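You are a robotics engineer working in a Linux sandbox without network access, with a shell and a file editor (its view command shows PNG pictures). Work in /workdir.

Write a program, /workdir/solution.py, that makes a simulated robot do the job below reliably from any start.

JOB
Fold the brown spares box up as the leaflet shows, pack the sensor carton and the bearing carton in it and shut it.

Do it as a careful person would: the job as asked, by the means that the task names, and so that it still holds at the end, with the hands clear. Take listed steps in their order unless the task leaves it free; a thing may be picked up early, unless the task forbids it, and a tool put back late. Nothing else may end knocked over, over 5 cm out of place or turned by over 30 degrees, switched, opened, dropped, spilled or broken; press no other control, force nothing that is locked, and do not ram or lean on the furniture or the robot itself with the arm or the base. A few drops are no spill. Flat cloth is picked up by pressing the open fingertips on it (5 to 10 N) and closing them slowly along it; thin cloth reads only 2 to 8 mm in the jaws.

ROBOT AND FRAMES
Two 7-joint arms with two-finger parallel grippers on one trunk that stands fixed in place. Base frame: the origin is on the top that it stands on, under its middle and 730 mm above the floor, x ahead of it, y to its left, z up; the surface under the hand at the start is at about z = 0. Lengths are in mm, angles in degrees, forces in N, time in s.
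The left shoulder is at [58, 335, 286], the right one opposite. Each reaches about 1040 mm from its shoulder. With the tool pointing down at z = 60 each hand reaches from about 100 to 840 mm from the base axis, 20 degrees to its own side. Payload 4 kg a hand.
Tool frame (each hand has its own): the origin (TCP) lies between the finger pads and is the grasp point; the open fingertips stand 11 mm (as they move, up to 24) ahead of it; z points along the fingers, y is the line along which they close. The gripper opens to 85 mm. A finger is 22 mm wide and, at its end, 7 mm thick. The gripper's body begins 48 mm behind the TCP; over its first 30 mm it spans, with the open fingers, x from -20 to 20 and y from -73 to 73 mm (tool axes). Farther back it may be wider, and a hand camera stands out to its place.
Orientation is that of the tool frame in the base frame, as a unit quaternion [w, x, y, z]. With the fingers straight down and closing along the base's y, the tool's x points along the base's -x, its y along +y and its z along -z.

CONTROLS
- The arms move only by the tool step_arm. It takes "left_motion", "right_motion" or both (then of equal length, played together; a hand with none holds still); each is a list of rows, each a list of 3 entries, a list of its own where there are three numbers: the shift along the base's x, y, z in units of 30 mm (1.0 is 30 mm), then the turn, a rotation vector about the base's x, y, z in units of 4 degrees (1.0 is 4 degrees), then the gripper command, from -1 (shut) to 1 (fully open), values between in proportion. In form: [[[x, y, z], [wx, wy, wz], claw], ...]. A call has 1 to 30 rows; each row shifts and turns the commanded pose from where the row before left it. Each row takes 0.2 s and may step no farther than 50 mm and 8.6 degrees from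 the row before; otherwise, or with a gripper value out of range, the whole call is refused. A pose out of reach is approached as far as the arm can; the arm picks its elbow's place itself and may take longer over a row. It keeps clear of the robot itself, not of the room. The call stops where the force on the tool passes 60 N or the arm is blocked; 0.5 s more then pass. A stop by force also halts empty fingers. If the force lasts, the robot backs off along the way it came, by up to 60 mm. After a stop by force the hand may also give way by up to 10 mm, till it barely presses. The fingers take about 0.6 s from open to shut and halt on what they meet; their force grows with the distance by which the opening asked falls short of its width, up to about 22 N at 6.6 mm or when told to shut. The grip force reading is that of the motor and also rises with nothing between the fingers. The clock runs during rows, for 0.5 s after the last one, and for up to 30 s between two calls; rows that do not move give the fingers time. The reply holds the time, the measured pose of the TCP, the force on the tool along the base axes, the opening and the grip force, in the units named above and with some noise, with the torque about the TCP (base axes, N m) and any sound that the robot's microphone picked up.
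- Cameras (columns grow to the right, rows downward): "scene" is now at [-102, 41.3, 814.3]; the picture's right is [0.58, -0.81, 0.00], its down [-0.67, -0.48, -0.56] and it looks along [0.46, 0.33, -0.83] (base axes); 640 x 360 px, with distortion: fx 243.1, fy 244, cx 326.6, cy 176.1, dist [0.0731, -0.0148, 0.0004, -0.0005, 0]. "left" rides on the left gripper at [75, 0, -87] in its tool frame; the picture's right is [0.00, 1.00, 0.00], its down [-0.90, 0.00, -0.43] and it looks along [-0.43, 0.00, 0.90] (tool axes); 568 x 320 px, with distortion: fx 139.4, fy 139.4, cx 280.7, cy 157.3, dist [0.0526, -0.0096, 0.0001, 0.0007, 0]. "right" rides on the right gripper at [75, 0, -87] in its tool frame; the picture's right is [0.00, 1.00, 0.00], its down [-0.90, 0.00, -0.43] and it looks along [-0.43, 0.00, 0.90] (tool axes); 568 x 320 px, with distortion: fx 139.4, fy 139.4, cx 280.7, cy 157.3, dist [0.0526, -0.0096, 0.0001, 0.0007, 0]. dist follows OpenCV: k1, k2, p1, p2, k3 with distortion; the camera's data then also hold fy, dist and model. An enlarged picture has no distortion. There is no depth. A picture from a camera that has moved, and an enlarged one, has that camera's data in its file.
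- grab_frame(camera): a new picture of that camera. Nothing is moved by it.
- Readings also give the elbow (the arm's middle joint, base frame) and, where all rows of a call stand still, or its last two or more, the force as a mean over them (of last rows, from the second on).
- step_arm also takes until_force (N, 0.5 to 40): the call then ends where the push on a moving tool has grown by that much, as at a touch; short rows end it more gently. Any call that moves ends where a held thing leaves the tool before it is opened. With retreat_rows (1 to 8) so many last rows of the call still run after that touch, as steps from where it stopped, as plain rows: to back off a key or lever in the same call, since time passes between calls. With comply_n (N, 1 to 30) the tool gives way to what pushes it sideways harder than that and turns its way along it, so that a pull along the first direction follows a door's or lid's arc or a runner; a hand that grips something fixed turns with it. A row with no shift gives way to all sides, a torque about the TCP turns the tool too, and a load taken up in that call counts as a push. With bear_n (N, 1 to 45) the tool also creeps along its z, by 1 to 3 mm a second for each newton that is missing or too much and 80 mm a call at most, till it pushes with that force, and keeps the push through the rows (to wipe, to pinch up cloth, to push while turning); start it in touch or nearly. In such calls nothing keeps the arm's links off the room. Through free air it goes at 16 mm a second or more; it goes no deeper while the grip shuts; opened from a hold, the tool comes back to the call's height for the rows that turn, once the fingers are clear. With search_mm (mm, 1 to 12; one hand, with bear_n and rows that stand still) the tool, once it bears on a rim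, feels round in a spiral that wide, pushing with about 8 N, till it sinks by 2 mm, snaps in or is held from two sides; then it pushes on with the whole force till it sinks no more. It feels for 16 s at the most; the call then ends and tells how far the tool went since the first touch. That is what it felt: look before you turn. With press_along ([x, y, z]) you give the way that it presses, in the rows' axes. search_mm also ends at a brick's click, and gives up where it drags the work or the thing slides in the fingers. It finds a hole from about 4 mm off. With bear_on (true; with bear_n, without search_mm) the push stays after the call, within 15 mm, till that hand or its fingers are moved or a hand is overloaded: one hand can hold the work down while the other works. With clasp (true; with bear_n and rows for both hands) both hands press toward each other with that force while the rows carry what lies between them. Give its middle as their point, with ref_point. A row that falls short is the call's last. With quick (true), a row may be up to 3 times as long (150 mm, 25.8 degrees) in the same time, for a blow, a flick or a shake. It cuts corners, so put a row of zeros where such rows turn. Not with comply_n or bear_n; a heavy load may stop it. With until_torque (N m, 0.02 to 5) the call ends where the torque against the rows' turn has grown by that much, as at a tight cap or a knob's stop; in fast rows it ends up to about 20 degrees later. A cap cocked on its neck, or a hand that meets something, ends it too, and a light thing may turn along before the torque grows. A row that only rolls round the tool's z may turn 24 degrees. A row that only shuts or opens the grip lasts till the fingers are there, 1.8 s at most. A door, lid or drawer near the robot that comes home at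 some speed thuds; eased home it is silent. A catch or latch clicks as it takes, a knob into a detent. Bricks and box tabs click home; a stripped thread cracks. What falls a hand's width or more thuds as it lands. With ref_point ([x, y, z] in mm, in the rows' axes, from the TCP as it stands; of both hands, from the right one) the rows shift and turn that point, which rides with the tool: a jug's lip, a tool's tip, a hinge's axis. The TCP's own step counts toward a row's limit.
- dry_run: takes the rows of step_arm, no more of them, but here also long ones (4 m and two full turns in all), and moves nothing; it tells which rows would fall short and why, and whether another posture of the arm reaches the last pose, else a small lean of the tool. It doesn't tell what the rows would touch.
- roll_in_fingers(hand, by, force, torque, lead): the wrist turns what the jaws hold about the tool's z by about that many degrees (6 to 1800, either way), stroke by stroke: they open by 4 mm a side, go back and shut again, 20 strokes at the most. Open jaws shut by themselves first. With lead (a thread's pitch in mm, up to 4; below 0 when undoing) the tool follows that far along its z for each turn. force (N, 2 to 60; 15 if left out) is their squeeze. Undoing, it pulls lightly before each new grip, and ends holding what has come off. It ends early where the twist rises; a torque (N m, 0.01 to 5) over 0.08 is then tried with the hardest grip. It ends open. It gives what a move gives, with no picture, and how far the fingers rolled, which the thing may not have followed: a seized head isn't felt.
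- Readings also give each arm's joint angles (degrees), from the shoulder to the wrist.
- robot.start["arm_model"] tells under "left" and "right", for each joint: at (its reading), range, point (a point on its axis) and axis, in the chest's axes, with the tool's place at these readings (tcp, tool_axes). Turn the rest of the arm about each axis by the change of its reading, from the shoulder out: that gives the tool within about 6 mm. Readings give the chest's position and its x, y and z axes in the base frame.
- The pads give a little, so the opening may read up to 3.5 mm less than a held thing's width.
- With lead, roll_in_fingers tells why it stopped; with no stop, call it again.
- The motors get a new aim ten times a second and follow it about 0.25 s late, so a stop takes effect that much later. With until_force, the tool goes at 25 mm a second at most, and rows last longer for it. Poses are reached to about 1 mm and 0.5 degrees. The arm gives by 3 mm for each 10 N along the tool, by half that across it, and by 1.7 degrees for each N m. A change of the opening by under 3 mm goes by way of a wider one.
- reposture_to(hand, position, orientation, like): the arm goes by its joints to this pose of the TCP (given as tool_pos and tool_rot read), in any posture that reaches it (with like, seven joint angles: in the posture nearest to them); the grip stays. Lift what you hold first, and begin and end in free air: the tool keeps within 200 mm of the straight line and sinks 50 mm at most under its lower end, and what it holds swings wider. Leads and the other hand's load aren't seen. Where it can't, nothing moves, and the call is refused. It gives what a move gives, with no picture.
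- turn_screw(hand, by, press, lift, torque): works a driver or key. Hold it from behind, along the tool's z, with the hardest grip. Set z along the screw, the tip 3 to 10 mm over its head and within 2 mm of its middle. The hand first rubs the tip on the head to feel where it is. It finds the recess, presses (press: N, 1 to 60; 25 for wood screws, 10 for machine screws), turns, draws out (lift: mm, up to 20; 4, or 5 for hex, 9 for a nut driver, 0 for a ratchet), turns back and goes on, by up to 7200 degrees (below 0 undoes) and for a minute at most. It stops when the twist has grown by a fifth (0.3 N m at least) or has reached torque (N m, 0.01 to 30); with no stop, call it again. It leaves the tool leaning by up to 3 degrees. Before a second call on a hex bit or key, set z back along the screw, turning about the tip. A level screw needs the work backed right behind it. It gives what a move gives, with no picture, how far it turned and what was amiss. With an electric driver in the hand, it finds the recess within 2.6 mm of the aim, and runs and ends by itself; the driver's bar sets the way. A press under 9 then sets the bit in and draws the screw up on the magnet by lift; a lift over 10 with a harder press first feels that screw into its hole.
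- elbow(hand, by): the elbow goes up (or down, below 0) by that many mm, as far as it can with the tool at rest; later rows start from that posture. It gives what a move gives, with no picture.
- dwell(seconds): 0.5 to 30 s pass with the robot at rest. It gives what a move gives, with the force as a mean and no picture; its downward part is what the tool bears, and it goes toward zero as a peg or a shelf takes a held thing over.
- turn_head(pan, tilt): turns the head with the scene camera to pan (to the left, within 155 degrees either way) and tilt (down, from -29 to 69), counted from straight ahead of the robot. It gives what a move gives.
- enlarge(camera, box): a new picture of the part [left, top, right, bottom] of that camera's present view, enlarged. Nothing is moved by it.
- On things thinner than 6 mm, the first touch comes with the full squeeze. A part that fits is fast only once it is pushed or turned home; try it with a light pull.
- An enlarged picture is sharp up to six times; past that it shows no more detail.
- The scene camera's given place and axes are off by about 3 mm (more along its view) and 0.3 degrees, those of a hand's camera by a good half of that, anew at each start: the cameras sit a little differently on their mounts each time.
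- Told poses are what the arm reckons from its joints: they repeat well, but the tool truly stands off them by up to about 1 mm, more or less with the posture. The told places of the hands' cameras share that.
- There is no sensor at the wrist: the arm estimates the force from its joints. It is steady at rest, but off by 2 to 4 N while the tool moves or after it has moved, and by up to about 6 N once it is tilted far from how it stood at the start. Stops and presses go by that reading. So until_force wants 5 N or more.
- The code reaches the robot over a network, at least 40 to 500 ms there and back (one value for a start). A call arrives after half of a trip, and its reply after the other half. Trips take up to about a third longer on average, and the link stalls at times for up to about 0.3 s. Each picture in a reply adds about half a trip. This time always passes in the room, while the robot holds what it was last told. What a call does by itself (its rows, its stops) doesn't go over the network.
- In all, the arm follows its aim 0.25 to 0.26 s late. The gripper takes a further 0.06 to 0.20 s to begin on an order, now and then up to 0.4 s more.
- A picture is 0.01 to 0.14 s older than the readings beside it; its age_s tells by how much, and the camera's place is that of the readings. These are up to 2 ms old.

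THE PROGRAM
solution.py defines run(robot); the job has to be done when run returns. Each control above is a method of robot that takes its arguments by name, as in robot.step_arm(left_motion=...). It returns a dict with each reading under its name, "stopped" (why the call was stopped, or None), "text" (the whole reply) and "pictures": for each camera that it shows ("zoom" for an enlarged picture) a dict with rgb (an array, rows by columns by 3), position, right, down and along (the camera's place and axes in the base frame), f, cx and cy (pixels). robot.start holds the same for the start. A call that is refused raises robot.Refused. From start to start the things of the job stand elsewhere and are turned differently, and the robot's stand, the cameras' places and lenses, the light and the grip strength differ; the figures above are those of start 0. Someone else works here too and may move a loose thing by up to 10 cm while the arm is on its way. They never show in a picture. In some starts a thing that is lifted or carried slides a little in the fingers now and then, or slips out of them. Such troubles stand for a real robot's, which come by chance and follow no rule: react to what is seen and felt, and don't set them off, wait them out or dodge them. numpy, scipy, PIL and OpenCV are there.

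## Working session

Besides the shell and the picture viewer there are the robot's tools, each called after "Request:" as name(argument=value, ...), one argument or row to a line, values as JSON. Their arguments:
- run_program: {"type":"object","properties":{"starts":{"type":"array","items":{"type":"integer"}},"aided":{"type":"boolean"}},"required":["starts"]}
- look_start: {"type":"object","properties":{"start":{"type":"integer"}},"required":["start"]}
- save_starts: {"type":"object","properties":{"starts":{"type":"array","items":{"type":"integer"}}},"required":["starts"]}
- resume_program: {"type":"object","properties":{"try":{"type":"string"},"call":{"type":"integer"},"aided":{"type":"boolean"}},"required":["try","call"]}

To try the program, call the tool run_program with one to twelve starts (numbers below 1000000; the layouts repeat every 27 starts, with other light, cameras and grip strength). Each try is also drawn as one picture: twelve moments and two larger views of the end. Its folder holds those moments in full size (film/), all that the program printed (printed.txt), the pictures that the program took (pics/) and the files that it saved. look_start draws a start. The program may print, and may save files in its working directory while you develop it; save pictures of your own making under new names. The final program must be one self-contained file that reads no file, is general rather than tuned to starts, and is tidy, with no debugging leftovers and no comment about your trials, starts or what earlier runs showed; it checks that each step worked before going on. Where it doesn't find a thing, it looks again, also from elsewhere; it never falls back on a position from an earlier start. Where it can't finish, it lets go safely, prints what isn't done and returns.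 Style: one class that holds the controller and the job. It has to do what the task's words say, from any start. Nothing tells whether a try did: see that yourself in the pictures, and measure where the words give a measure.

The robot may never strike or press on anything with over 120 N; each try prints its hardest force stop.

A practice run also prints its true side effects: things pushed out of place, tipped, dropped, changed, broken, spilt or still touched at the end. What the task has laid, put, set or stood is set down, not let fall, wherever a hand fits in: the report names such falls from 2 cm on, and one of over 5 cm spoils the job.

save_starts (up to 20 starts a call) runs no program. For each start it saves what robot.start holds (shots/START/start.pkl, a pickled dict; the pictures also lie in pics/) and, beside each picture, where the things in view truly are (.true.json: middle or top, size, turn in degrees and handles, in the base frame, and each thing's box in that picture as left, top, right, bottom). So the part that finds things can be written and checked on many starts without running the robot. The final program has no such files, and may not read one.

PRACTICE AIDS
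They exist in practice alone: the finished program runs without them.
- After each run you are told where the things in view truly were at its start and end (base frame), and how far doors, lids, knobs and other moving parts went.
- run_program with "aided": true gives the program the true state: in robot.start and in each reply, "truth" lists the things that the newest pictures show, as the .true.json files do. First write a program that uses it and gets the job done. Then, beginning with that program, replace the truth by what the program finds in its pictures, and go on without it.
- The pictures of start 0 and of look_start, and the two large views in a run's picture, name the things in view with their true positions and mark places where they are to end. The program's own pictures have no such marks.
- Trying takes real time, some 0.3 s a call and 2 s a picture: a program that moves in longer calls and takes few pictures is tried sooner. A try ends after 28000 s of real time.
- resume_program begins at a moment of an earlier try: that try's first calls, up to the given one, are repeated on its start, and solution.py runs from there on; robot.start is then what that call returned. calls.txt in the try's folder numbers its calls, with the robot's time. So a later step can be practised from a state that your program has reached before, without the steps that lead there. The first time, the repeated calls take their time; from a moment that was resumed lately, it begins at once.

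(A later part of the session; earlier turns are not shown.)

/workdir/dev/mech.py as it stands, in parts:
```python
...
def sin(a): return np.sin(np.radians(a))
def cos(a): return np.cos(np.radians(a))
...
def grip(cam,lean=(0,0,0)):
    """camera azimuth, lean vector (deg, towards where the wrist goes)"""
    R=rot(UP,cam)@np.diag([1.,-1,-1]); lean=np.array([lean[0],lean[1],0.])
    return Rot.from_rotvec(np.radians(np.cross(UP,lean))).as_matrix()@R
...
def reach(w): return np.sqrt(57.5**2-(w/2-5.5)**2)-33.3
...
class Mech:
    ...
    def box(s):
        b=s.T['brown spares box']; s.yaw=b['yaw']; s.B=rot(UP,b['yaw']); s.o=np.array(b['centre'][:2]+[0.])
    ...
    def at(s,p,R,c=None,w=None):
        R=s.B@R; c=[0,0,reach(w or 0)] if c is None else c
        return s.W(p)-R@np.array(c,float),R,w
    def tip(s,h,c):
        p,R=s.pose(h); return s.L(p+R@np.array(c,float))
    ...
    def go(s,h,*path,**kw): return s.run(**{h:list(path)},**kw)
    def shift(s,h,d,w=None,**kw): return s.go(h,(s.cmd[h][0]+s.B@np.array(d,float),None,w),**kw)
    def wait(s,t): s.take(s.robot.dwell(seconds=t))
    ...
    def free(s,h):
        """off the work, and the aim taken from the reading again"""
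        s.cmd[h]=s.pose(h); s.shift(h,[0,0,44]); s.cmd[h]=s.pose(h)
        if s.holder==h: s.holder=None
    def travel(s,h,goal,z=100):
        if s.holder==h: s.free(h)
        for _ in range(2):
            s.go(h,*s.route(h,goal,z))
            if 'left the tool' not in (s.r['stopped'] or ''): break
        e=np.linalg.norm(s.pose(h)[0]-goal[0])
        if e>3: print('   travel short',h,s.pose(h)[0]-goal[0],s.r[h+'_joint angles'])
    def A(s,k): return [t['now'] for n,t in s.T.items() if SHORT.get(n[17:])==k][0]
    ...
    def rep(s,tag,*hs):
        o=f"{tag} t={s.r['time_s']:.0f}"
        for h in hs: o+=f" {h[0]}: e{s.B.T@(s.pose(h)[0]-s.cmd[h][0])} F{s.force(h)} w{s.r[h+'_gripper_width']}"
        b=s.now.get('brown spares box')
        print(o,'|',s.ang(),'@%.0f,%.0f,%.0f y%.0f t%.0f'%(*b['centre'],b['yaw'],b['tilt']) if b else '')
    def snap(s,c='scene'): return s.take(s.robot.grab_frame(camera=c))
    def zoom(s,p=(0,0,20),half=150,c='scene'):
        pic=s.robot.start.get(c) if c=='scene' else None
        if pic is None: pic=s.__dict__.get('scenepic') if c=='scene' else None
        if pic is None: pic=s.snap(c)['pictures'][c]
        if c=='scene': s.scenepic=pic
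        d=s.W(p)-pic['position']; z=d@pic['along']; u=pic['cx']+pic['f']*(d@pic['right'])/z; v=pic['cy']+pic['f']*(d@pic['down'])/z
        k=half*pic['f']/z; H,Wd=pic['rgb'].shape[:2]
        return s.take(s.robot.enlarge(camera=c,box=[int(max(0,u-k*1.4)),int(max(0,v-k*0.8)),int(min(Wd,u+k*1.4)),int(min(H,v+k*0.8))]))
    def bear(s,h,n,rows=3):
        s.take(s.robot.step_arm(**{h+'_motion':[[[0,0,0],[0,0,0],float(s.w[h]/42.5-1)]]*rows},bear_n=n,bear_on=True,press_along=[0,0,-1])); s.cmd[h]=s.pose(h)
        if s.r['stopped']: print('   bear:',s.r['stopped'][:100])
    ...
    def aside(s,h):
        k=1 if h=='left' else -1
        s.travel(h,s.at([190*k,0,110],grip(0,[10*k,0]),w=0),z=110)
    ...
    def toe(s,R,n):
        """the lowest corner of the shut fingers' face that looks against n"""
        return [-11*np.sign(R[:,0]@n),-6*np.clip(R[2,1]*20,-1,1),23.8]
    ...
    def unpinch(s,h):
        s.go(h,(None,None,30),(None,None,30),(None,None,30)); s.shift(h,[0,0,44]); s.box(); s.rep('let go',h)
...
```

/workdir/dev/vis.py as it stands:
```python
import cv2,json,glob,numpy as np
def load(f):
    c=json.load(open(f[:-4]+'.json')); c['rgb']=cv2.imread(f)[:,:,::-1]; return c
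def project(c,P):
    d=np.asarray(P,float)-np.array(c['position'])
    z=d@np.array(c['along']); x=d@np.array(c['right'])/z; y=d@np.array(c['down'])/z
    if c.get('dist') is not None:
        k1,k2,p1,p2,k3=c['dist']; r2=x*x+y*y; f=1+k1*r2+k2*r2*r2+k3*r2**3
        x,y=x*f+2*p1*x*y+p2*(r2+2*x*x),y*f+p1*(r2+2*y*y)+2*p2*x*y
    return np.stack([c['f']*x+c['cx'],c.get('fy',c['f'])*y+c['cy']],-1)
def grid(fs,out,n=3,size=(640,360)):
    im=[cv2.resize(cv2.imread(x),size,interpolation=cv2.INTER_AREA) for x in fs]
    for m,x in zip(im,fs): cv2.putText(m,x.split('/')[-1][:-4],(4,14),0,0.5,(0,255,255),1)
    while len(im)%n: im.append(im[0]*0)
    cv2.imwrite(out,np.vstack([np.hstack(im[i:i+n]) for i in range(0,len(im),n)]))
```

Request:
resume_program(
  try="023_start11",
  call=199,
  aided=true,
)

```text
start 11: the program ran to its end; ended at 414 s after 16 calls; force stops 0; side effects: spares front is still touched; spares inner is still touched; picture: runs/025_start11/film.png
truly, at the start (base frame, mm): brown spares box middle [320.0, 314.0, 2.0], turned 85.0 degrees; sensor carton middle [229.0, 518.0, 10.0], turned 53.0 degrees; brown spares box inside top [319.0, 315.0, 3.0], turned 85.0 degrees; bearing carton middle [396.0, 543.0, 10.0], turned 164.0 degrees; brown spares box left front ear middle [402.0, 197.0, 2.0], turned to -0.0 degrees (shut 90.0, open 0.0); brown spares box left side middle [310.0, 205.0, 2.0], turned to 0.0 degrees (shut 90.0, open 0.0); brown spares box right side middle [330.0, 424.0, 2.0], turned to 0.0 degrees (shut 90.0, open 0.0); brown spares box left back ear middle [221.0, 213.0, 2.0], turned to 0.0 degrees (shut 90.0, open 0.0); brown spares box right front ear middle [422.0, 416.0, 2.0], turned to -0.0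 degrees (shut 90.0, open 0.0); brown spares box right back ear middle [241.0, 432.0, 2.0], turned to 0.0 degrees (shut 90.0, open 0.0); brown spares box front wall middle [410.0, 306.0, 2.0], turned to -0.0 degrees (shut 90.0, open 0.0); brown spares box wall top middle [437.0, 304.0, 2.0], turned to -0.0 degrees (shut 90.0, open 0.0); brown spares box inner wall middle [463.0, 301.0, 2.0], turned to -0.0 degrees (shut 90.0, open 0.0); orange t-shirt middle [265.0, -202.0, 13.0], its own corners (two of the hem, then the upper outer ends) [[434.0, -37.0, 16.0], [442.0, -377.0, 8.0], [223.0, -330.0, 1.0], [125.0, -14.0, 5.0]], the middle of its top edge [162.0, -294.0, 2.0], 55% lying open; brown spares box left lid wing middle [134.0, 232.0, 2.0], turned to 0.0 degrees (shut 90.0, open 0.0); brown spares box back wall middle [230.0, 323.0, 2.0], turned to -0.0 degrees (shut 90.0, open 0.0)
truly, at the end (base frame, mm): brown spares box middle [370.0, 260.0, 2.0], turned 105.0 degrees; sensor carton middle [229.0, 518.0, 10.0], turned 53.0 degrees; bearing carton middle [396.0, 543.0, 10.0], turned 164.0 degrees; brown spares box wall top middle [431.0, 276.0, 49.0], turned to 86.1 degrees (shut 90.0, open 0.0); brown spares box inner wall middle [428.0, 275.0, 26.0], turned to 94.5 degrees (shut 90.0, open 0.0); brown spares box front wall middle [434.0, 277.0, 25.0], turned to 89.5 degrees (shut 90.0, open 0.0); brown spares box right front ear middle [417.0, 331.0, 25.0], turned to 89.6 degrees (shut 90.0, open 0.0); brown spares box right side middle [348.0, 343.0, 25.0], turned to 90.3 degrees (shut 90.0, open 0.0); brown spares box left side middle [392.0, 176.0, 25.0], turned to 90.0 degrees (shut 90.0, open 0.0); brown spares box right back ear middle [292.0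, 301.0, 25.0], turned to 86.9 degrees (shut 90.0, open 0.0); brown spares box lid flap middle [153.0, 203.0, 55.0], turned to 95.0 degrees (shut 90.0, open 0.0); brown spares box left lid wing middle [225.0, 140.0, 36.0], turned to 101.2 degrees (shut 90.0, open 0.0); brown spares box left back ear middle [321.0, 185.0, 25.0], turned to 82.8 degrees (shut 90.0, open 0.0); brown spares box back wall middle [283.0, 237.0, 2.0], turned to -0.5 degrees (shut 90.0, open 0.0); brown spares box lid middle [203.0, 216.0, 19.0], turned to 17.0 degrees (shut 90.0, open 0.0); brown spares box right lid wing middle [185.0, 292.0, 36.0], turned to 101.3 degrees (shut 90.0, open 0.0)
truly, parts that move: brown spares box left front ear turns from 90 (shut) to 0 (open) degrees: -0 at the start, -0 to -0 on the way, -0 at the end; brown spares box left side turns from 90 (shut) to 0 (open) degrees: 0 at the start, 0 to 90 on the way, 90 at the end; brown spares box right side turns from 90 (shut) to 0 (open) degrees: 0 at the start, 0 to 90.3 on the way, 90.3 at the end; brown spares box left back ear turns from 90 (shut) to 0 (open) degrees: 0 at the start, 0 to 82.9 on the way, 82.8 at the end; brown spares box right front ear turns from 90 (shut) to 0 (open) degrees: -0 at the start, -0 to 89.6 on the way, 89.6 at the end; brown spares box right back ear turns from 90 (shut) to 0 (open) degrees: 0 at the start, 0 to 87 on the way, 86.9 at the end; brown spares box front wall turns from 90 (shut) to 0 (open) degrees: -0 at the start, -0 to 89.5 on the way, 89.5 at the end; brown spares box wall top turns from 90 (shut) to 0 (open) degrees: -0 at the start, -0 to 86.1 on the way, 86.1 at the end
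slid t=390 l: e[ 0.3 -0.5  0.4] F[-0.4 -1.6  0.9] w9.7 | RS=90 LS=90 RBE=87 LBE=83 WT=86 IW=94 RW=101 LW=101 FL=95 @370,260,2 y105 t0
  touch t=395 r: e[1.  1.9 0.7] F[1.6 6.3 3.5] w0.0 | RS=90 LS=90 RBE=87 LBE=83 WT=86 IW=95 RW=101 LW=101 FL=95 @372,260,2 y105 t0
  9.799999999999999 t=399 r: e[ 0.2  1.8 -1.9] F[0.1 4.2 0.1] w0.0 | RS=90 LS=90 RBE=87 LBE=83 WT=86 IW=95 BW=5 LID=5 RW=101 LW=101 FL=95 @373,261,2 y105 t0
  28 t=402 r: e[ 0.4  2.3 -1.3] F[2.1 5.4 0.3] w0.0 | RS=90 LS=90 RBE=87 LBE=83 WT=86 IW=95 BW=14 LID=16 RW=101 LW=101 FL=95 @374,261,2 y105 t0
  57 t=404 r: e[ 0.6 -1.5 -1. ] F[ 0.4  3.6 -0.5] w0.0 | RS=90 LS=90 RBE=87 LBE=83 WT=86 IW=95 BW=14 LID=54 RW=101 LW=101 FL=95 @370,260,2 y105 t1
  90 t=407 r: e[ 0.4 -1.8 -0.7] F[-0.   1.4  0.2] w0.0 | RS=90 LS=90 RBE=87 LBE=83 WT=86 IW=94 LID=17 RW=101 LW=101 FL=95 @370,260,2 y105 t0
  held t=412 r: e[ 0.4 -1.9 -0.6] F[ 0.1  0.6 -0.1] w0.0 | RS=90 LS=90 RBE=87 LBE=83 WT=86 IW=94 LID=17 RW=101 LW=101 FL=95 @370,260,2 y105 t0
  off t=413 r: e[ 1.3 -1.9  0.1] F[0.7 0.1 0. ] w0.0 | RS=90 LS=90 RBE=87 LBE=83 WT=86 IW=94 LID=17 RW=101 LW=101 FL=95 @370,260,2 y105 t0
```

```bash
cd /workdir; ls runs | tail -3; cat runs/025_start11/calls.txt | tail -18; cat dev/tail.py; ls runs/025_start11/pics
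```

```text
023_start11
024_start11
025_start11
198 377.6 s dwell
199 380.0 s step_arm
200 380.1 s grab_frame
201 383.6 s step_arm
202 384.4 s step_arm
203 386.4 s step_arm
204 388.0 s step_arm
205 389.7 s step_arm
206 393.3 s step_arm
207 395.3 s step_arm
208 398.9 s step_arm
209 401.5 s step_arm
210 404.2 s step_arm
211 407.0 s step_arm
212 411.6 s dwell
213 413.2 s step_arm
214 413.3 s grab_frame
215 413.5 s enlarge
def run(robot):
    s=Mech(robot); s.snap(); s.box(); s.holder='left'
    s.aside('right')
    s.pinch('left',20,(10,0)); s.slide('left',(370,260),105)
    s.raise_lid('right')
    s.zoom((0,50,60),200)
250_scene.json
250_scene.png
265_scene.json
265_scene.png
266_zoom.json
266_zoom.png
```

View /workdir/runs/025_start11/film.png

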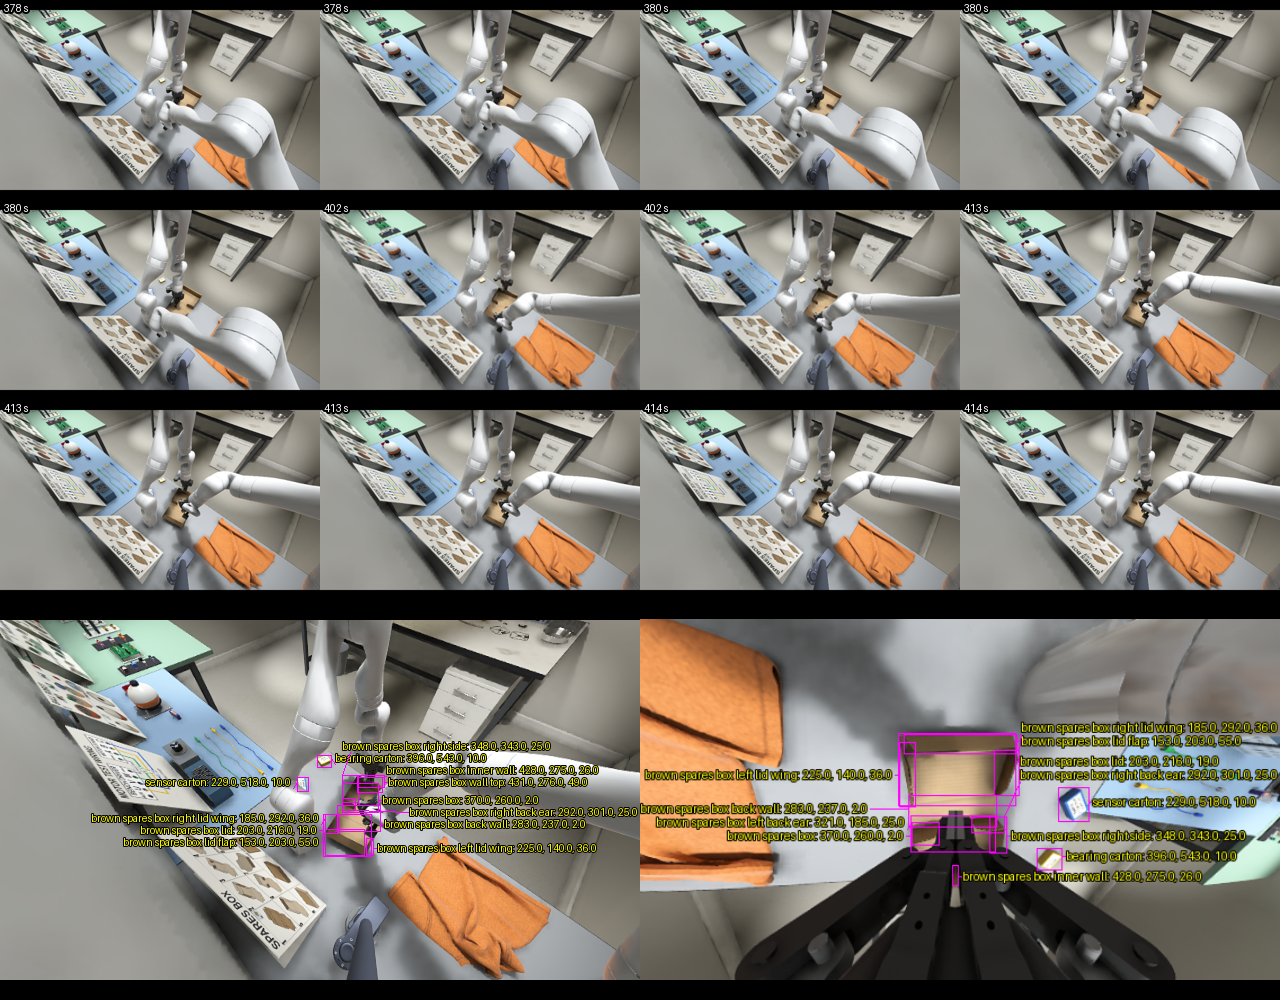

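```bash
cd /workdir; cat >> dev/mech.py <<'E'
    def lidpt(s,u,bw,lid,d,off=1.5):
        t=bw+lid
        return np.array([u,66.5+47*cos(bw)+d*cos(t)+off*sin(t),1.5+47*sin(bw)+d*sin(t)-off*cos(t)])
    def lift2(s,h,u=-40,side=-12):
        def G(ph): R=grip(90,[side,ph]); return R,s.toe(R,V)
        def P(bw,lid,dep,ph):
            R,c=G(ph); p=s.lidpt(u,bw,lid,124.5)+dep*(np.array([0,-sin(ph),-cos(ph)]))
            return s.at(p,R,c,0)
        R,c=G(25)
        s.travel(h,s.at([u,250,6],R,c,0),z=110)
        for a in[(0,20,25,25),(12,22,25,25),(25,25,25,25),(40,27,25,25)]:
            s.go(h,P(*a),v=8); s.rep(f'  {a}',h)
        for a in[(50,30,95),(62,32,85),(72,30,60),(82,25,30),(91,0,-8)]:
            s.go(h,s.at(s.lidpt(u,*a),R,c),v=8); s.rep(f'  {a}',h)
        s.wait(5); s.rep('  held',h)
        s.go(h,s.at([u,110,30],R,c),s.at([u,160,70],R,c),s.at([u,175,150],R,c),v=12); s.rep('  off',h)
    def fence(s,h,u=0,lean=30,n=15):
        R=grip(-90,[0,-lean]); c=[-4,0,reach(85)]
        s.travel(h,s.at([u,-68,60],R,c,85),z=100); s.bear(h,n); s.holder=h; s.box(); s.rep('fence',h); print(s.tip(h,c))
    def shut(s,h,u=-20,side=-10):
        def P(bw,lid,d,ph):
            R=grip(90,[side,ph]); return s.at(s.lidpt(u,bw,lid,d),R,s.toe(R,V),0)
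        s.travel(h,P(50,20,90,25),z=190)
        for a in[(65,30,90,20),(75,42,90,15),(78,55,90,10),(78,68,90,10),(78,78,90,10),(79,83,90,10),(82,86,90,10),(86,88,90,10),(90,90,90,10),(90,92,90,10),(90,94,90,10)]:
            s.go(h,P(*a),P(*a),v=6); s.rep(f'  {a}',h)
        s.wait(5); s.rep('  held',h); s.zoom((0,0,40),130)
        s.shift(h,[0,0,10],v=3); s.rep('  +10',h); s.shift(h,[0,20,70],v=8); s.rep('  off',h)
E
cat > dev/tail.py <<'E'
def run(robot):
    s=Mech(robot); s.snap(); s.box(); s.w['left']=0
    s.lift2('right')
    s.unpinch('left'); s.fence('left')
    s.shut('right')
    s.free('left'); s.aside('right'); s.rep('end'); s.zoom((0,0,40),150)
E
cat dev/mech.py dev/tail.py > solution.py
```

```text
(no output)
```

Request:
resume_program(
  try="025_start11",
  call=213,
  aided=true,
)

```text
start 11: the program ran to its end; ended at 481 s after 37 calls; force stops 0; side effects: none; picture: runs/026_start11/film.png
truly, at the start (base frame, mm): brown spares box middle [320.0, 314.0, 2.0], turned 85.0 degrees; sensor carton middle [229.0, 518.0, 10.0], turned 53.0 degrees; brown spares box inside top [319.0, 315.0, 3.0], turned 85.0 degrees; bearing carton middle [396.0, 543.0, 10.0], turned 164.0 degrees; brown spares box left front ear middle [402.0, 197.0, 2.0], turned to -0.0 degrees (shut 90.0, open 0.0); brown spares box left side middle [310.0, 205.0, 2.0], turned to 0.0 degrees (shut 90.0, open 0.0); brown spares box right side middle [330.0, 424.0, 2.0], turned to 0.0 degrees (shut 90.0, open 0.0); brown spares box left back ear middle [221.0, 213.0, 2.0], turned to 0.0 degrees (shut 90.0, open 0.0); brown spares box right front ear middle [422.0, 416.0, 2.0], turned to -0.0 degrees (shut 90.0, open 0.0); brown spares box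 right back ear middle [241.0, 432.0, 2.0], turned to 0.0 degrees (shut 90.0, open 0.0); brown spares box front wall middle [410.0, 306.0, 2.0], turned to -0.0 degrees (shut 90.0, open 0.0); brown spares box wall top middle [437.0, 304.0, 2.0], turned to -0.0 degrees (shut 90.0, open 0.0); brown spares box inner wall middle [463.0, 301.0, 2.0], turned to -0.0 degrees (shut 90.0, open 0.0); orange t-shirt middle [265.0, -202.0, 13.0], its own corners (two of the hem, then the upper outer ends) [[434.0, -37.0, 16.0], [442.0, -377.0, 8.0], [223.0, -330.0, 1.0], [125.0, -14.0, 5.0]], the middle of its top edge [162.0, -294.0, 2.0], 55% lying open; brown spares box left lid wing middle [134.0, 232.0, 2.0], turned to 0.0 degrees (shut 90.0, open 0.0); brown spares box back wall middle [230.0, 323.0, 2.0], turned to -0.0 degrees (shut 90.0, open 0.0)
truly, at the end (base frame, mm): brown spares box middle [370.0, 260.0, 2.0], turned 105.0 degrees; sensor carton middle [229.0, 518.0, 10.0], turned 53.0 degrees; brown spares box inside top [368.0, 259.0, 3.0], turned 105.0 degrees; bearing carton middle [396.0, 543.0, 10.0], turned 164.0 degrees; brown spares box wall top middle [431.0, 276.0, 49.0], turned to 85.1 degrees (shut 90.0, open 0.0); brown spares box front wall middle [435.0, 277.0, 25.0], turned to 89.4 degrees (shut 90.0, open 0.0); brown spares box inner wall middle [428.0, 275.0, 26.0], turned to 94.0 degrees (shut 90.0, open 0.0); brown spares box left front ear middle [446.0, 221.0, 25.0], turned to 89.6 degrees (shut 90.0, open 0.0); brown spares box right front ear middle [417.0, 331.0, 25.0], turned to 89.6 degrees (shut 90.0, open 0.0); brown spares box left side middle [392.0, 176.0, 25.0], turned to 89.9 degrees (shut 90.0, open 0.0); brown spares box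 right side middle [348.0, 343.0, 25.0], turned to 90.3 degrees (shut 90.0, open 0.0); brown spares box left back ear middle [324.0, 186.0, 25.0], turned to 90.5 degrees (shut 90.0, open 0.0); brown spares box right back ear middle [294.0, 302.0, 25.0], turned to 91.2 degrees (shut 90.0, open 0.0); brown spares box left lid wing middle [288.0, 157.0, 73.0], turned to 101.3 degrees (shut 90.0, open 0.0); brown spares box back wall middle [283.0, 237.0, 4.0], turned to 6.7 degrees (shut 90.0, open 0.0); brown spares box lid flap middle [262.0, 231.0, 130.0], turned to 95.8 degrees (shut 90.0, open 0.0)
truly, parts that move: brown spares box left front ear turns from 90 (shut) to 0 (open) degrees: -0 at the start, -0 to 89.6 on the way, 89.6 at the end; brown spares box left side turns from 90 (shut) to 0 (open) degrees: 0 at the start, 0 to 90 on the way, 89.9 at the end; brown spares box right side turns from 90 (shut) to 0 (open) degrees: 0 at the start, 0 to 90.3 on the way, 90.3 at the end; brown spares box left back ear turns from 90 (shut) to 0 (open) degrees: 0 at the start, 0 to 155.3 on the way, 90.5 at the end; brown spares box right front ear turns from 90 (shut) to 0 (open) degrees: -0 at the start, -0 to 89.6 on the way, 89.6 at the end; brown spares box right back ear turns from 90 (shut) to 0 (open) degrees: 0 at the start, 0 to 156.8 on the way, 91.2 at the end; brown spares box front wall turns from 90 (shut) to 0 (open) degrees: -0 at the start, -0 to 89.4 on the way, 89.4 at the end; brown spares box wall top turns from 90 (shut) to 0 (open) degrees: -0 at the start, -0 to 86.2 on the way, 85.1 at the end
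=90 LS=90 RBE=91 LBE=90 WT=85 IW=94 BW=5 LID=75 RW=101 LW=101 FL=95 @370,260,2 y105 t0
[ -0.8 -68.5  47.8]
   travel short right [ 0.2 -1.3  3.1] [66.0, 35.7, -24.7, 100.8, 56.9, 41.0, 67.8]
  (65, 30, 90, 20) t=452 r: e[-1.2  0.4  0.2] F[ 0.8  0.9 -0.4] w0.0 | RS=90 LS=90 RBE=91 LBE=90 WT=85 IW=94 BW=7 LID=92 RW=101 LW=101 FL=96 @370,260,2 y105 t0
  (75, 42, 90, 15) t=454 r: e[-1.4  1.5  0.4] F[1.3 2.  0.8] w0.0 | RS=90 LS=90 RBE=125 LBE=125 WT=85 IW=94 BW=10 LID=104 RW=106 LW=106 FL=96 @370,260,2 y105 t0
  (78, 55, 90, 10) t=456 r: e[-0.7  0.9 -0.5] F[ 0.6  1.  -0.5] w0.0 | RS=90 LS=90 RBE=91 LBE=90 WT=85 IW=94 BW=7 LID=76 RW=101 LW=101 FL=96 @370,260,2 y105 t0
  (78, 68, 90, 10) t=458 r: e[-1.5  1.1 -0.2] F[2.4 0.5 0.5] w0.0 | RS=90 LS=90 RBE=91 LBE=90 WT=85 IW=94 BW=7 LID=76 RW=101 LW=101 FL=96 @370,260,2 y105 t0
  (78, 78, 90, 10) t=459 r: e[-0.9  1.   0.2] F[ 0.8 -0.2  1.3] w0.0 | RS=90 LS=90 RBE=91 LBE=90 WT=85 IW=94 BW=7 LID=76 RW=101 LW=101 FL=96 @370,260,2 y105 t0
  (79, 83, 90, 10) t=461 r: e[-1.3  0.8  0. ] F[ 0.2  0.1 -0.2] w0.0 | RS=90 LS=90 RBE=91 LBE=90 WT=85 IW=94 BW=7 LID=76 RW=101 LW=101 FL=96 @370,260,2 y105 t0
  (82, 86, 90, 10) t=462 r: e[-0.8  1.1 -0.1] F[ 1.9  0.6 -0.2] w0.0 | RS=90 LS=90 RBE=91 LBE=90 WT=85 IW=94 BW=7 LID=76 RW=101 LW=101 FL=96 @370,260,2 y105 t0
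  (86, 88, 90, 10) t=463 r: e[-1.  1.  0.] F[ 1.8 -0.1 -0.7] w0.0 | RS=90 LS=90 RBE=91 LBE=90 WT=85 IW=94 BW=7 LID=76 RW=101 LW=101 FL=96 @370,260,2 y105 t0
  (90, 90, 90, 10) t=464 r: e[-1.5  0.6  0.4] F[ 1.7  1.2 -0.4] w0.0 | RS=90 LS=90 RBE=91 LBE=90 WT=85 IW=94 BW=7 LID=76 RW=101 LW=101 FL=96 @370,260,2 y105 t0
  (90, 92, 90, 10) t=465 r: e[-0.8  0.6  0.5] F[0.5 0.7 0.5] w0.0 | RS=90 LS=90 RBE=91 LBE=90 WT=85 IW=94 BW=7 LID=76 RW=101 LW=101 FL=96 @370,260,2 y105 t0
  (90, 94, 90, 10) t=466 r: e[-1.3  0.9  0.5] F[2.  0.4 1. ] w0.0 | RS=90 LS=90 RBE=91 LBE=90 WT=85 IW=94 BW=7 LID=76 RW=101 LW=101 FL=97 @370,260,2 y105 t0
  held t=472 r: e[-1.4  0.8  0.6] F[1.3 0.5 0.1] w0.0 | RS=90 LS=90 RBE=91 LBE=90 WT=85 IW=94 BW=7 LID=76 RW=101 LW=101 FL=97 @370,260,2 y105 t0
  +10 t=474 r: e[-1.2  0.4  0.1] F[ 0.3 -1.  -0.4] w0.0 | RS=90 LS=90 RFE=90 RBE=91 LBE=90 FW=89 WT=85 IW=94 BW=7 LID=75 LW=101 FL=96 @370,260,2 y105 t0
  off t=476 r: e[-0.6  0.3  1.1] F[ 0.7 -1.2 -1.9] w0.0 | RS=90 LS=90 RFE=90 RBE=91 LBE=90 FW=89 WT=85 IW=94 LID=75 RW=101 LW=101 FL=96 @370,260,2 y105 t0
end t=481 | RS=90 LS=90 RFE=90 RBE=91 LBE=90 FW=89 WT=85 IW=94 BW=7 RW=101 LW=101 FL=96 @370,260,2 y105 t0
```

```bash
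cd /workdir; head -16 runs/026_start11/printed.txt | cut -c1-210; tail -42 runs/026_start11/calls.txt | tr '\n' ';'; ls runs/026_start11/pics
```

```text
  (0, 20, 25, 25) t=419 r: e[ 0.1 -0.5  0. ] F[ 0.5  0.5 -2.5] w0.0 | RS=90 LS=90 RBE=87 LBE=83 WT=86 IW=94 LID=20 RW=101 LW=101 FL=95 @370,260,2 y105 t0
  (12, 22, 25, 25) t=420 r: e[-0.8  0.3 -0.5] F[ 1.3  0.8 -2.7] w0.0 | RS=90 LS=90 RBE=87 LBE=83 WT=86 IW=94 BW=4 LID=32 RW=101 LW=101 FL=95 @370,260,2 y105 t0
  (25, 25, 25, 25) t=422 r: e[-1.   0.3 -0.7] F[ 1.5  0.7 -2.4] w0.0 | RS=90 LS=90 RBE=87 LBE=83 WT=86 IW=95 BW=9 LID=43 RW=101 LW=101 FL=95 @370,260,3 y105 t1
  (40, 27, 25, 25) t=424 r: e[-1.1  0.5 -1.3] F[ 2.2  1.7 -3.4] w0.0 | RS=90 LS=90 RBE=87 LBE=83 WT=86 IW=94 BW=17 LID=55 RW=101 LW=101 FL=95 @370,260,3 y105 t2
  (50, 30, 95) t=426 r: e[-0.7 -0.1 -1. ] F[ 1.4  3.4 -1.2] w0.0 | RS=90 LS=90 RBE=87 LBE=83 WT=86 IW=94 BW=21 LID=66 RW=101 LW=101 FL=95 @370,260,3 y105 t1
  (62, 32, 85) t=427 r: e[-0.6  0.3 -0.8] F[ 2.4  2.4 -0.2] w0.0 | RS=90 LS=90 RBE=87 LBE=83 WT=86 IW=94 BW=21 LID=82 RW=101 LW=101 FL=95 @370,260,3 y105 t1
  (72, 30, 60) t=428 r: e[0.6 1.8 1.2] F[1.7 3.7 3.8] w0.0 | RS=90 LS=90 RBE=117 LBE=117 WT=86 IW=95 BW=22 LID=91 RW=102 LW=102 FL=95 @372,260,2 y105 t0
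  (82, 25, 30) t=430 r: e[-0.5  0.9 -0.2] F[ 1.9 -0.2  1.9] w0.0 | RS=90 LS=90 RBE=138 LBE=135 WT=86 IW=95 BW=11 LID=114 RW=116 LW=117 FL=95 @370,260,2 y105 t0
  (91, 0, -8) t=431 r: e[ 0.5 -0.8  8. ] F[-2.   3.  13.5] w0.0 | RS=90 LS=90 RBE=157 LBE=155 WT=86 IW=95 BW=11 LID=129 RW=117 LW=119 FL=95 @370,260,1 y105 t0
  held t=437 r: e[0.8 0.2 6.3] F[-0.1  1.9 10.4] w0.0 | RS=90 LS=90 RBE=153 LBE=152 WT=86 IW=95 BW=10 LID=130 RW=123 LW=123 FL=95 @370,260,1 y105 t0
  off t=441 r: e[-1.8  0.4  0.2] F[ 0.8  0.5 -0.9] w0.0 | RS=90 LS=90 RBE=91 LBE=90 WT=86 IW=95 BW=5 LID=75 RW=101 LW=101 FL=95 @370,260,2 y105 t0
let go t=443 l: e[-0.1  0.4  0.1] F[0.4 1.5 0.6] w30.4 | RS=90 LS=90 RBE=91 LBE=90 WT=85 IW=94 BW=5 LID=75 RW=101 LW=101 FL=95 @370,260,2 y105 t0
fence t=448 l: e[0. 0. 0.] F[-0.3 -2.1  8.5] w85.6 | RS=90 LS=90 RBE=91 LBE=90 WT=85 IW=94 BW=5 LID=75 RW=101 LW=101 FL=95 @370,260,2 y105 t0
[ -0.8 -68.5  47.8]
   travel short right [ 0.2 -1.3  3.1] [66.0, 35.7, -24.7, 100.8, 56.9, 41.0, 67.8]
  (65, 30, 90, 20) t=452 r: e[-1.2  0.4  0.2] F[ 0.8  0.9 -0.4] w0.0 | RS=90 LS=90 RBE=91 LBE=90 WT=85 IW=94 BW=7 LID=92 RW=101 LW=101 FL=96 @370,260,2 y105 t0
209 401.5 s step_arm;210 404.2 s step_arm;211 407.0 s step_arm;212 411.6 s dwell;213 413.2 s step_arm;214 413.3 s grab_frame;215 417.0 s step_arm;216 418.6 s step_arm;217 420.2 s step_arm;218 422.0 s step_arm;219 424.1 s step_arm;220 425.5 s step_arm;221 426.9 s step_arm;222 428.3 s step_arm;223 429.7 s step_arm;224 431.3 s step_arm;225 436.9 s dwell;226 441.0 s step_arm;227 442.4 s step_arm;228 443.2 s step_arm;229 446.6 s step_arm;230 447.9 s step_arm;231 449.5 s step_arm;232 452.1 s step_arm;233 454.5 s step_arm;234 456.3 s step_arm;235 457.9 s step_arm;236 459.4 s step_arm;237 460.6 s step_arm;238 461.8 s step_arm;239 463.0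 s step_arm;240 464.2 s step_arm;241 465.2 s step_arm;242 466.3 s step_arm;243 472.1 s dwell;244 472.2 s grab_frame;245 472.4 s enlarge;246 473.9 s step_arm;247 476.5 s step_arm;248 477.6 s step_arm;249 480.6 s step_arm;250 480.7 s enlarge;266_scene.json
266_scene.png
298_scene.json
298_scene.png
299_zoom.json
299_zoom.png
304_zoom.json
304_zoom.png
```

```bash
cd /workdir
cat >> dev/mech.py <<'E'
    def backwall(s,h,u=-30,side=-10):
        R=grip(90,[side,20]); c=s.toe(R,V); ax=np.array([0,-sin(20),-cos(20)])
        def P(a,i):
            C=np.array([u,66.5+48*cos(a)+1.5*sin(a)-i,1.5+48*sin(a)-1.5*cos(a)])
            return s.at(C+ax*min(C[2]+1,12),R,c,0)
        s.travel(h,s.at([u,150,10],R,c,0),z=160)
        s.go(h,s.at([u,122,-1],R,c),P(5,0),P(5,4),v=5); s.rep('  touch',h)
        for A in(range(6,20,2),range(20,40,3),range(40,60,4),range(60,76,4),range(76,91,3)):
            s.go(h,*[P(a,np.interp(a,[15,50,80],[4,2,-3])) for a in A],v=6); s.rep(f'  {A[-1]}',h)
        s.wait(5); s.rep('  held',h); s.zoom((0,0,40),130)
        s.shift(h,[0,50,0],v=6); s.rep('  off',h); s.shift(h,[0,0,100])
    def shut(s,h,u=-20,side=-10):
        def P(bw,lid,d,ph):
            R=grip(90,[side,ph]); return s.at(s.lidpt(u,bw,lid,d),R,s.toe(R,V),0)
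        s.travel(h,P(52,65,85,10),z=190)
        for a in[(65,78,85,10),(74,82,85,10),(78,85,85,10),(82,86,85,10),(86,88,85,10),(90,90,85,10),(92,90,85,10),(92,93,85,10)]:
            s.go(h,P(*a),P(*a),v=6); s.rep(f'  {a}',h)
        s.wait(5); s.rep('  held',h); s.zoom((0,0,40),130)
        s.shift(h,[0,0,10],v=3); s.rep('  +10',h); s.shift(h,[0,20,70],v=8); s.rep('  off',h)
E
cat > dev/tail.py <<'E'
def run(robot):
    s=Mech(robot); s.snap(); s.box(); s.w['left']=85; s.holder='left'
    s.backwall('right')
    s.shut('right')
    s.free('left'); s.aside('right'); s.rep('end'); s.zoom((0,0,40),150)
E
cat dev/mech.py dev/tail.py > solution.py
```

```text
(no output)
```

Request:
resume_program(
  try="026_start11",
  call=230,
  aided=true,
)

```text
start 11: the program ran to its end; ended at 498 s after 29 calls; force stops 0; side effects: none; picture: runs/027_start11/film.png
truly, at the start (base frame, mm): brown spares box middle [320.0, 314.0, 2.0], turned 85.0 degrees; sensor carton middle [229.0, 518.0, 10.0], turned 53.0 degrees; brown spares box inside top [319.0, 315.0, 3.0], turned 85.0 degrees; bearing carton middle [396.0, 543.0, 10.0], turned 164.0 degrees; brown spares box left front ear middle [402.0, 197.0, 2.0], turned to -0.0 degrees (shut 90.0, open 0.0); brown spares box left side middle [310.0, 205.0, 2.0], turned to 0.0 degrees (shut 90.0, open 0.0); brown spares box right side middle [330.0, 424.0, 2.0], turned to 0.0 degrees (shut 90.0, open 0.0); brown spares box left back ear middle [221.0, 213.0, 2.0], turned to 0.0 degrees (shut 90.0, open 0.0); brown spares box right front ear middle [422.0, 416.0, 2.0], turned to -0.0 degrees (shut 90.0, open 0.0); brown spares box right back ear middle [241.0, 432.0, 2.0], turned to 0.0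 degrees (shut 90.0, open 0.0); brown spares box front wall middle [410.0, 306.0, 2.0], turned to -0.0 degrees (shut 90.0, open 0.0); brown spares box wall top middle [437.0, 304.0, 2.0], turned to -0.0 degrees (shut 90.0, open 0.0); brown spares box inner wall middle [463.0, 301.0, 2.0], turned to -0.0 degrees (shut 90.0, open 0.0); orange t-shirt middle [265.0, -202.0, 13.0], its own corners (two of the hem, then the upper outer ends) [[434.0, -37.0, 16.0], [442.0, -377.0, 8.0], [223.0, -330.0, 1.0], [125.0, -14.0, 5.0]], the middle of its top edge [162.0, -294.0, 2.0], 55% lying open; brown spares box left lid wing middle [134.0, 232.0, 2.0], turned to 0.0 degrees (shut 90.0, open 0.0); brown spares box back wall middle [230.0, 323.0, 2.0], turned to -0.0 degrees (shut 90.0, open 0.0)
truly, at the end (base frame, mm): brown spares box middle [390.0, 221.0, 2.0], turned 96.0 degrees; sensor carton middle [229.0, 518.0, 10.0], turned 53.0 degrees; brown spares box inside top [388.0, 221.0, 3.0], turned 96.0 degrees; bearing carton middle [396.0, 543.0, 10.0], turned 164.0 degrees; brown spares box right front ear middle [446.0, 285.0, 26.0], turned to 89.6 degrees (shut 90.0, open 0.0); brown spares box wall top middle [453.0, 228.0, 49.0], turned to 85.1 degrees (shut 90.0, open 0.0); brown spares box inner wall middle [449.0, 228.0, 26.0], turned to 94.0 degrees (shut 90.0, open 0.0); brown spares box front wall middle [456.0, 228.0, 25.0], turned to 89.4 degrees (shut 90.0, open 0.0); brown spares box right side middle [380.0, 307.0, 25.0], turned to 89.0 degrees (shut 90.0, open 0.0); brown spares box lid flap middle [364.0, 218.0, 131.0], turned to 94.9 degrees (shut 90.0, open 0.0); brown spares box left lid wing middle [344.0, 137.0, 82.0], turned to 102.7 degrees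 (shut 90.0, open 0.0); brown spares box right lid wing middle [326.0, 292.0, 82.0], turned to 102.7 degrees (shut 90.0, open 0.0); brown spares box left side middle [399.0, 135.0, 25.0], turned to 89.0 degrees (shut 90.0, open 0.0); brown spares box left front ear middle [459.0, 171.0, 26.0], turned to 89.6 degrees (shut 90.0, open 0.0); brown spares box right back ear middle [328.0, 276.0, 25.0], turned to 106.9 degrees (shut 90.0, open 0.0); brown spares box lid middle [319.0, 213.0, 87.0], turned to 76.2 degrees (shut 90.0, open 0.0)
truly, parts that move: brown spares box left front ear turns from 90 (shut) to 0 (open) degrees: -0 at the start, -0 to 89.6 on the way, 89.6 at the end; brown spares box left side turns from 90 (shut) to 0 (open) degrees: 0 at the start, 0 to 90 on the way, 89 at the end; brown spares box right side turns from 90 (shut) to 0 (open) degrees: 0 at the start, 0 to 90.3 on the way, 89 at the end; brown spares box left back ear turns from 90 (shut) to 0 (open) degrees: 0 at the start, 0 to 172 on the way, 106.9 at the end; brown spares box right front ear turns from 90 (shut) to 0 (open) degrees: -0 at the start, -0 to 90 on the way, 89.6 at the end; brown spares box right back ear turns from 90 (shut) to 0 (open) degrees: 0 at the start, 0 to 172 on the way, 106.9 at the end; brown spares box front wall turns from 90 (shut) to 0 (open) degrees: -0 at the start, -0 to 90.5 on the way, 89.4 at the end; brown spares box wall top turns from 90 (shut) to 0 (open) degrees: -0 at the start, -0 to 86.2 on the way, 85.1 at the end
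r: e[ 1.   3.1 -0.8] F[1.6 4.9 0.3] w0.0 | RS=90 LS=90 RBE=91 LBE=92 FW=90 WT=85 IW=94 BW=61 LID=64 RW=101 LW=101 FL=95 @374,260,2 y106 t0
  88 t=461 r: e[1.1 2.  0.2] F[1.3 3.9 0.1] w0.0 | RS=90 LS=90 RBE=91 LBE=92 FW=90 WT=85 IW=94 BW=79 LID=60 RW=101 LW=101 FL=95 @374,260,2 y106 t0
  held t=466 r: e[ 0.9  1.6 -0. ] F[2.1 3.8 0. ] w0.0 | RS=90 LS=90 RBE=91 LBE=92 FW=90 WT=85 IW=94 BW=79 LID=60 RW=101 LW=101 FL=95 @374,260,2 y106 t0
  off t=469 r: e[-0.2  0.  -0.6] F[ 1.1 -0.2 -0.3] w0.0 | RS=90 LS=90 RBE=88 LBE=88 FW=90 WT=85 IW=94 BW=44 LID=67 RW=101 LW=101 FL=95 @374,260,2 y106 t0
  (65, 78, 85, 10) t=475 r: e[-0.1 -0.4 -0.3] F[2.1 1.  0.9] w0.0 | RS=90 LS=90 RBE=144 LBE=145 FW=90 WT=85 IW=94 BW=62 LID=80 RW=122 LW=122 FL=95 @374,260,2 y106 t0
  (74, 82, 85, 10) t=476 r: e[ 0.1 -0.5  0.2] F[1.9 0.7 0.8] w0.0 | RS=90 LS=90 RBE=156 LBE=157 FW=90 WT=85 IW=94 BW=64 LID=91 RW=121 LW=120 FL=95 @374,260,2 y106 t0
  (78, 85, 85, 10) t=478 r: e[ 0.4 -0.1 -0.2] F[1.9 1.9 0.2] w0.0 | RS=90 LS=90 RBE=164 LBE=164 FW=90 WT=85 IW=94 BW=66 LID=96 RW=119 LW=118 FL=95 @374,260,2 y106 t0
  (82, 86, 85, 10) t=479 r: e[0.4 0.1 0.2] F[ 1.  -0.7 -0.3] w0.0 | RS=90 LS=90 RBE=170 LBE=170 FW=90 WT=85 IW=94 BW=68 LID=99 RW=112 LW=112 FL=95 @374,260,2 y106 t0
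  (86, 88, 85, 10) t=480 r: e[1.  0.7 2.1] F[0.  2.9 3.9] w0.0 | RS=90 LS=89 RBE=172 LBE=172 FW=90 WT=85 IW=94 BW=70 LID=102 RW=113 LW=112 FL=95 @374,260,2 y106 t0
  (90, 90, 85, 10) t=481 r: e[1.1 1.7 6.4] F[-2.5  6.8  9.6] w0.0 | RS=89 LS=89 RBE=172 LBE=172 FW=90 WT=85 IW=94 BW=72 LID=103 RW=122 LW=122 FL=95 @374,260,2 y106 t0
  (92, 90, 85, 10) t=482 r: e[1.3 2.4 8.6] F[-2.5  8.3 13.4] w0.0 | RS=89 LS=89 RBE=172 LBE=172 FW=90 WT=85 IW=94 BW=73 LID=103 RW=127 LW=127 FL=95 @374,260,1 y106 t0
  (92, 93, 85, 10) t=483 r: e[ 1.3  1.8 12. ] F[-4.6  9.4 19.6] w0.0 | RS=89 LS=89 RBE=172 LBE=172 FW=90 WT=85 IW=94 BW=74 LID=103 RW=132 LW=132 FL=95 @374,260,1 y106 t0
  held t=489 r: e[ 1.5 -0.4 11.4] F[-3.   6.5 16.9] w0.0 | RS=89 LS=89 RBE=172 LBE=172 FW=90 WT=85 IW=94 BW=76 LID=101 RW=136 LW=136 FL=95 @374,260,1 y106 t0
  +10 t=491 r: e[ 1.6 -0.2  2.6] F[1.9 1.4 4.4] w0.0 | RS=89 LS=89 RFE=90 LBE=172 FW=90 WT=85 IW=94 BW=76 LID=101 RW=132 LW=132 FL=95 @374,260,2 y106 t0
  off t=493 r: e[-0.2 -0.5  0.4] F[ 1.1 -1.2 -0.5] w0.0 | RS=89 LS=89 RFE=90 LBE=156 FW=90 WT=85 IW=94 BW=47 LID=89 RW=107 LW=106 FL=95 @374,260,2 y106 t0
end t=497 | RS=89 LS=89 RFE=90 RBE=107 LBE=107 FW=89 WT=85 IW=94 LID=76 RW=103 LW=103 FL=95 @390,221,2 y96 t0
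```

```bash
cd /workdir; head -12 runs/027_start11/printed.txt | cut -c1-200; tail -32 runs/027_start11/calls.txt | tr '\n' ';'; ls runs/027_start11/pics; cd dev; python -c "
import vis,glob
vis.grid(sorted(glob.glob('../runs/027_start11/pics/*zoom.png')),'../pics/a.png',2)"
```

```text
  touch t=452 r: e[3.8 4.6 7.6] F[ 1.1 10.3 13. ] w0.0 | RS=90 LS=90 RBE=91 LBE=90 FW=89 WT=85 IW=94 BW=7 LID=85 RW=101 LW=101 FL=95 @370,260,3 y105 t1
  18 t=454 r: e[3.8 7.  3.4] F[ 1.6 12.1  8.1] w0.0 | RS=90 LS=90 RBE=91 LBE=90 FW=89 WT=85 IW=94 BW=8 LID=85 RW=101 LW=101 FL=95 @370,260,3 y105 t1
  38 t=456 r: e[ 0.8  6.  -2.1] F[-0.1  9.3 -2.1] w0.0 | RS=90 LS=90 RBE=91 LBE=90 FW=90 WT=85 IW=94 BW=23 LID=79 RW=101 LW=101 FL=95 @374,260,2 y106 t0
  56 t=458 r: e[ 1.   3.9 -0.8] F[2.7 7.  0.4] w0.0 | RS=90 LS=90 RBE=91 LBE=91 FW=90 WT=85 IW=94 BW=46 LID=72 RW=101 LW=101 FL=95 @374,260,2 y106 t0
  72 t=459 r: e[ 1.   3.1 -0.8] F[1.6 4.9 0.3] w0.0 | RS=90 LS=90 RBE=91 LBE=92 FW=90 WT=85 IW=94 BW=61 LID=64 RW=101 LW=101 FL=95 @374,260,2 y106 t0
  88 t=461 r: e[1.1 2.  0.2] F[1.3 3.9 0.1] w0.0 | RS=90 LS=90 RBE=91 LBE=92 FW=90 WT=85 IW=94 BW=79 LID=60 RW=101 LW=101 FL=95 @374,260,2 y106 t0
  held t=466 r: e[ 0.9  1.6 -0. ] F[2.1 3.8 0. ] w0.0 | RS=90 LS=90 RBE=91 LBE=92 FW=90 WT=85 IW=94 BW=79 LID=60 RW=101 LW=101 FL=95 @374,260,2 y106 t0
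  off t=469 r: e[-0.2  0.  -0.6] F[ 1.1 -0.2 -0.3] w0.0 | RS=90 LS=90 RBE=88 LBE=88 FW=90 WT=85 IW=94 BW=44 LID=67 RW=101 LW=101 FL=95 @374,260,2 y106 t0
  (65, 78, 85, 10) t=475 r: e[-0.1 -0.4 -0.3] F[2.1 1.  0.9] w0.0 | RS=90 LS=90 RBE=144 LBE=145 FW=90 WT=85 IW=94 BW=62 LID=80 RW=122 LW=122 FL=95 @374,260,2 y106 t0
  (74, 82, 85, 10) t=476 r: e[ 0.1 -0.5  0.2] F[1.9 0.7 0.8] w0.0 | RS=90 LS=90 RBE=156 LBE=157 FW=90 WT=85 IW=94 BW=64 LID=91 RW=121 LW=120 FL=95 @374,260,2 y106 t0
  (78, 85, 85, 10) t=478 r: e[ 0.4 -0.1 -0.2] F[1.9 1.9 0.2] w0.0 | RS=90 LS=90 RBE=164 LBE=164 FW=90 WT=85 IW=94 BW=66 LID=96 RW=119 LW=118 FL=95 @374,260,2 y106 t0
  (82, 86, 85, 10) t=479 r: e[0.4 0.1 0.2] F[ 1.  -0.7 -0.3] w0.0 | RS=90 LS=90 RBE=170 LBE=170 FW=90 WT=85 IW=94 BW=68 LID=99 RW=112 LW=112 FL=95 @374,260,2 y106 t0
228 443.2 s step_arm;229 446.6 s step_arm;230 447.9 s step_arm;231 448.0 s grab_frame;232 449.6 s step_arm;233 452.2 s step_arm;234 454.3 s step_arm;235 456.3 s step_arm;236 457.9 s step_arm;237 459.3 s step_arm;238 460.9 s step_arm;239 466.5 s dwell;240 466.6 s grab_frame;241 466.9 s enlarge;242 469.4 s step_arm;243 470.7 s step_arm;244 472.4 s step_arm;245 474.8 s step_arm;246 476.4 s step_arm;247 477.6 s step_arm;248 478.8 s step_arm;249 480.1 s step_arm;250 481.3 s step_arm;251 482.4 s step_arm;252 483.4 s step_arm;253 489.1 s dwell;254 489.2 s enlarge;255 490.6 s step_arm;256 493.3 s step_arm;257 494.1 s step_arm;258 497.3 s step_arm;259 497.4 s enlarge;286_scene.json
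286_scene.png
295_scene.json
295_scene.png
296_zoom.json
296_zoom.png
309_zoom.json
309_zoom.png
315_zoom.json
315_zoom.png
```

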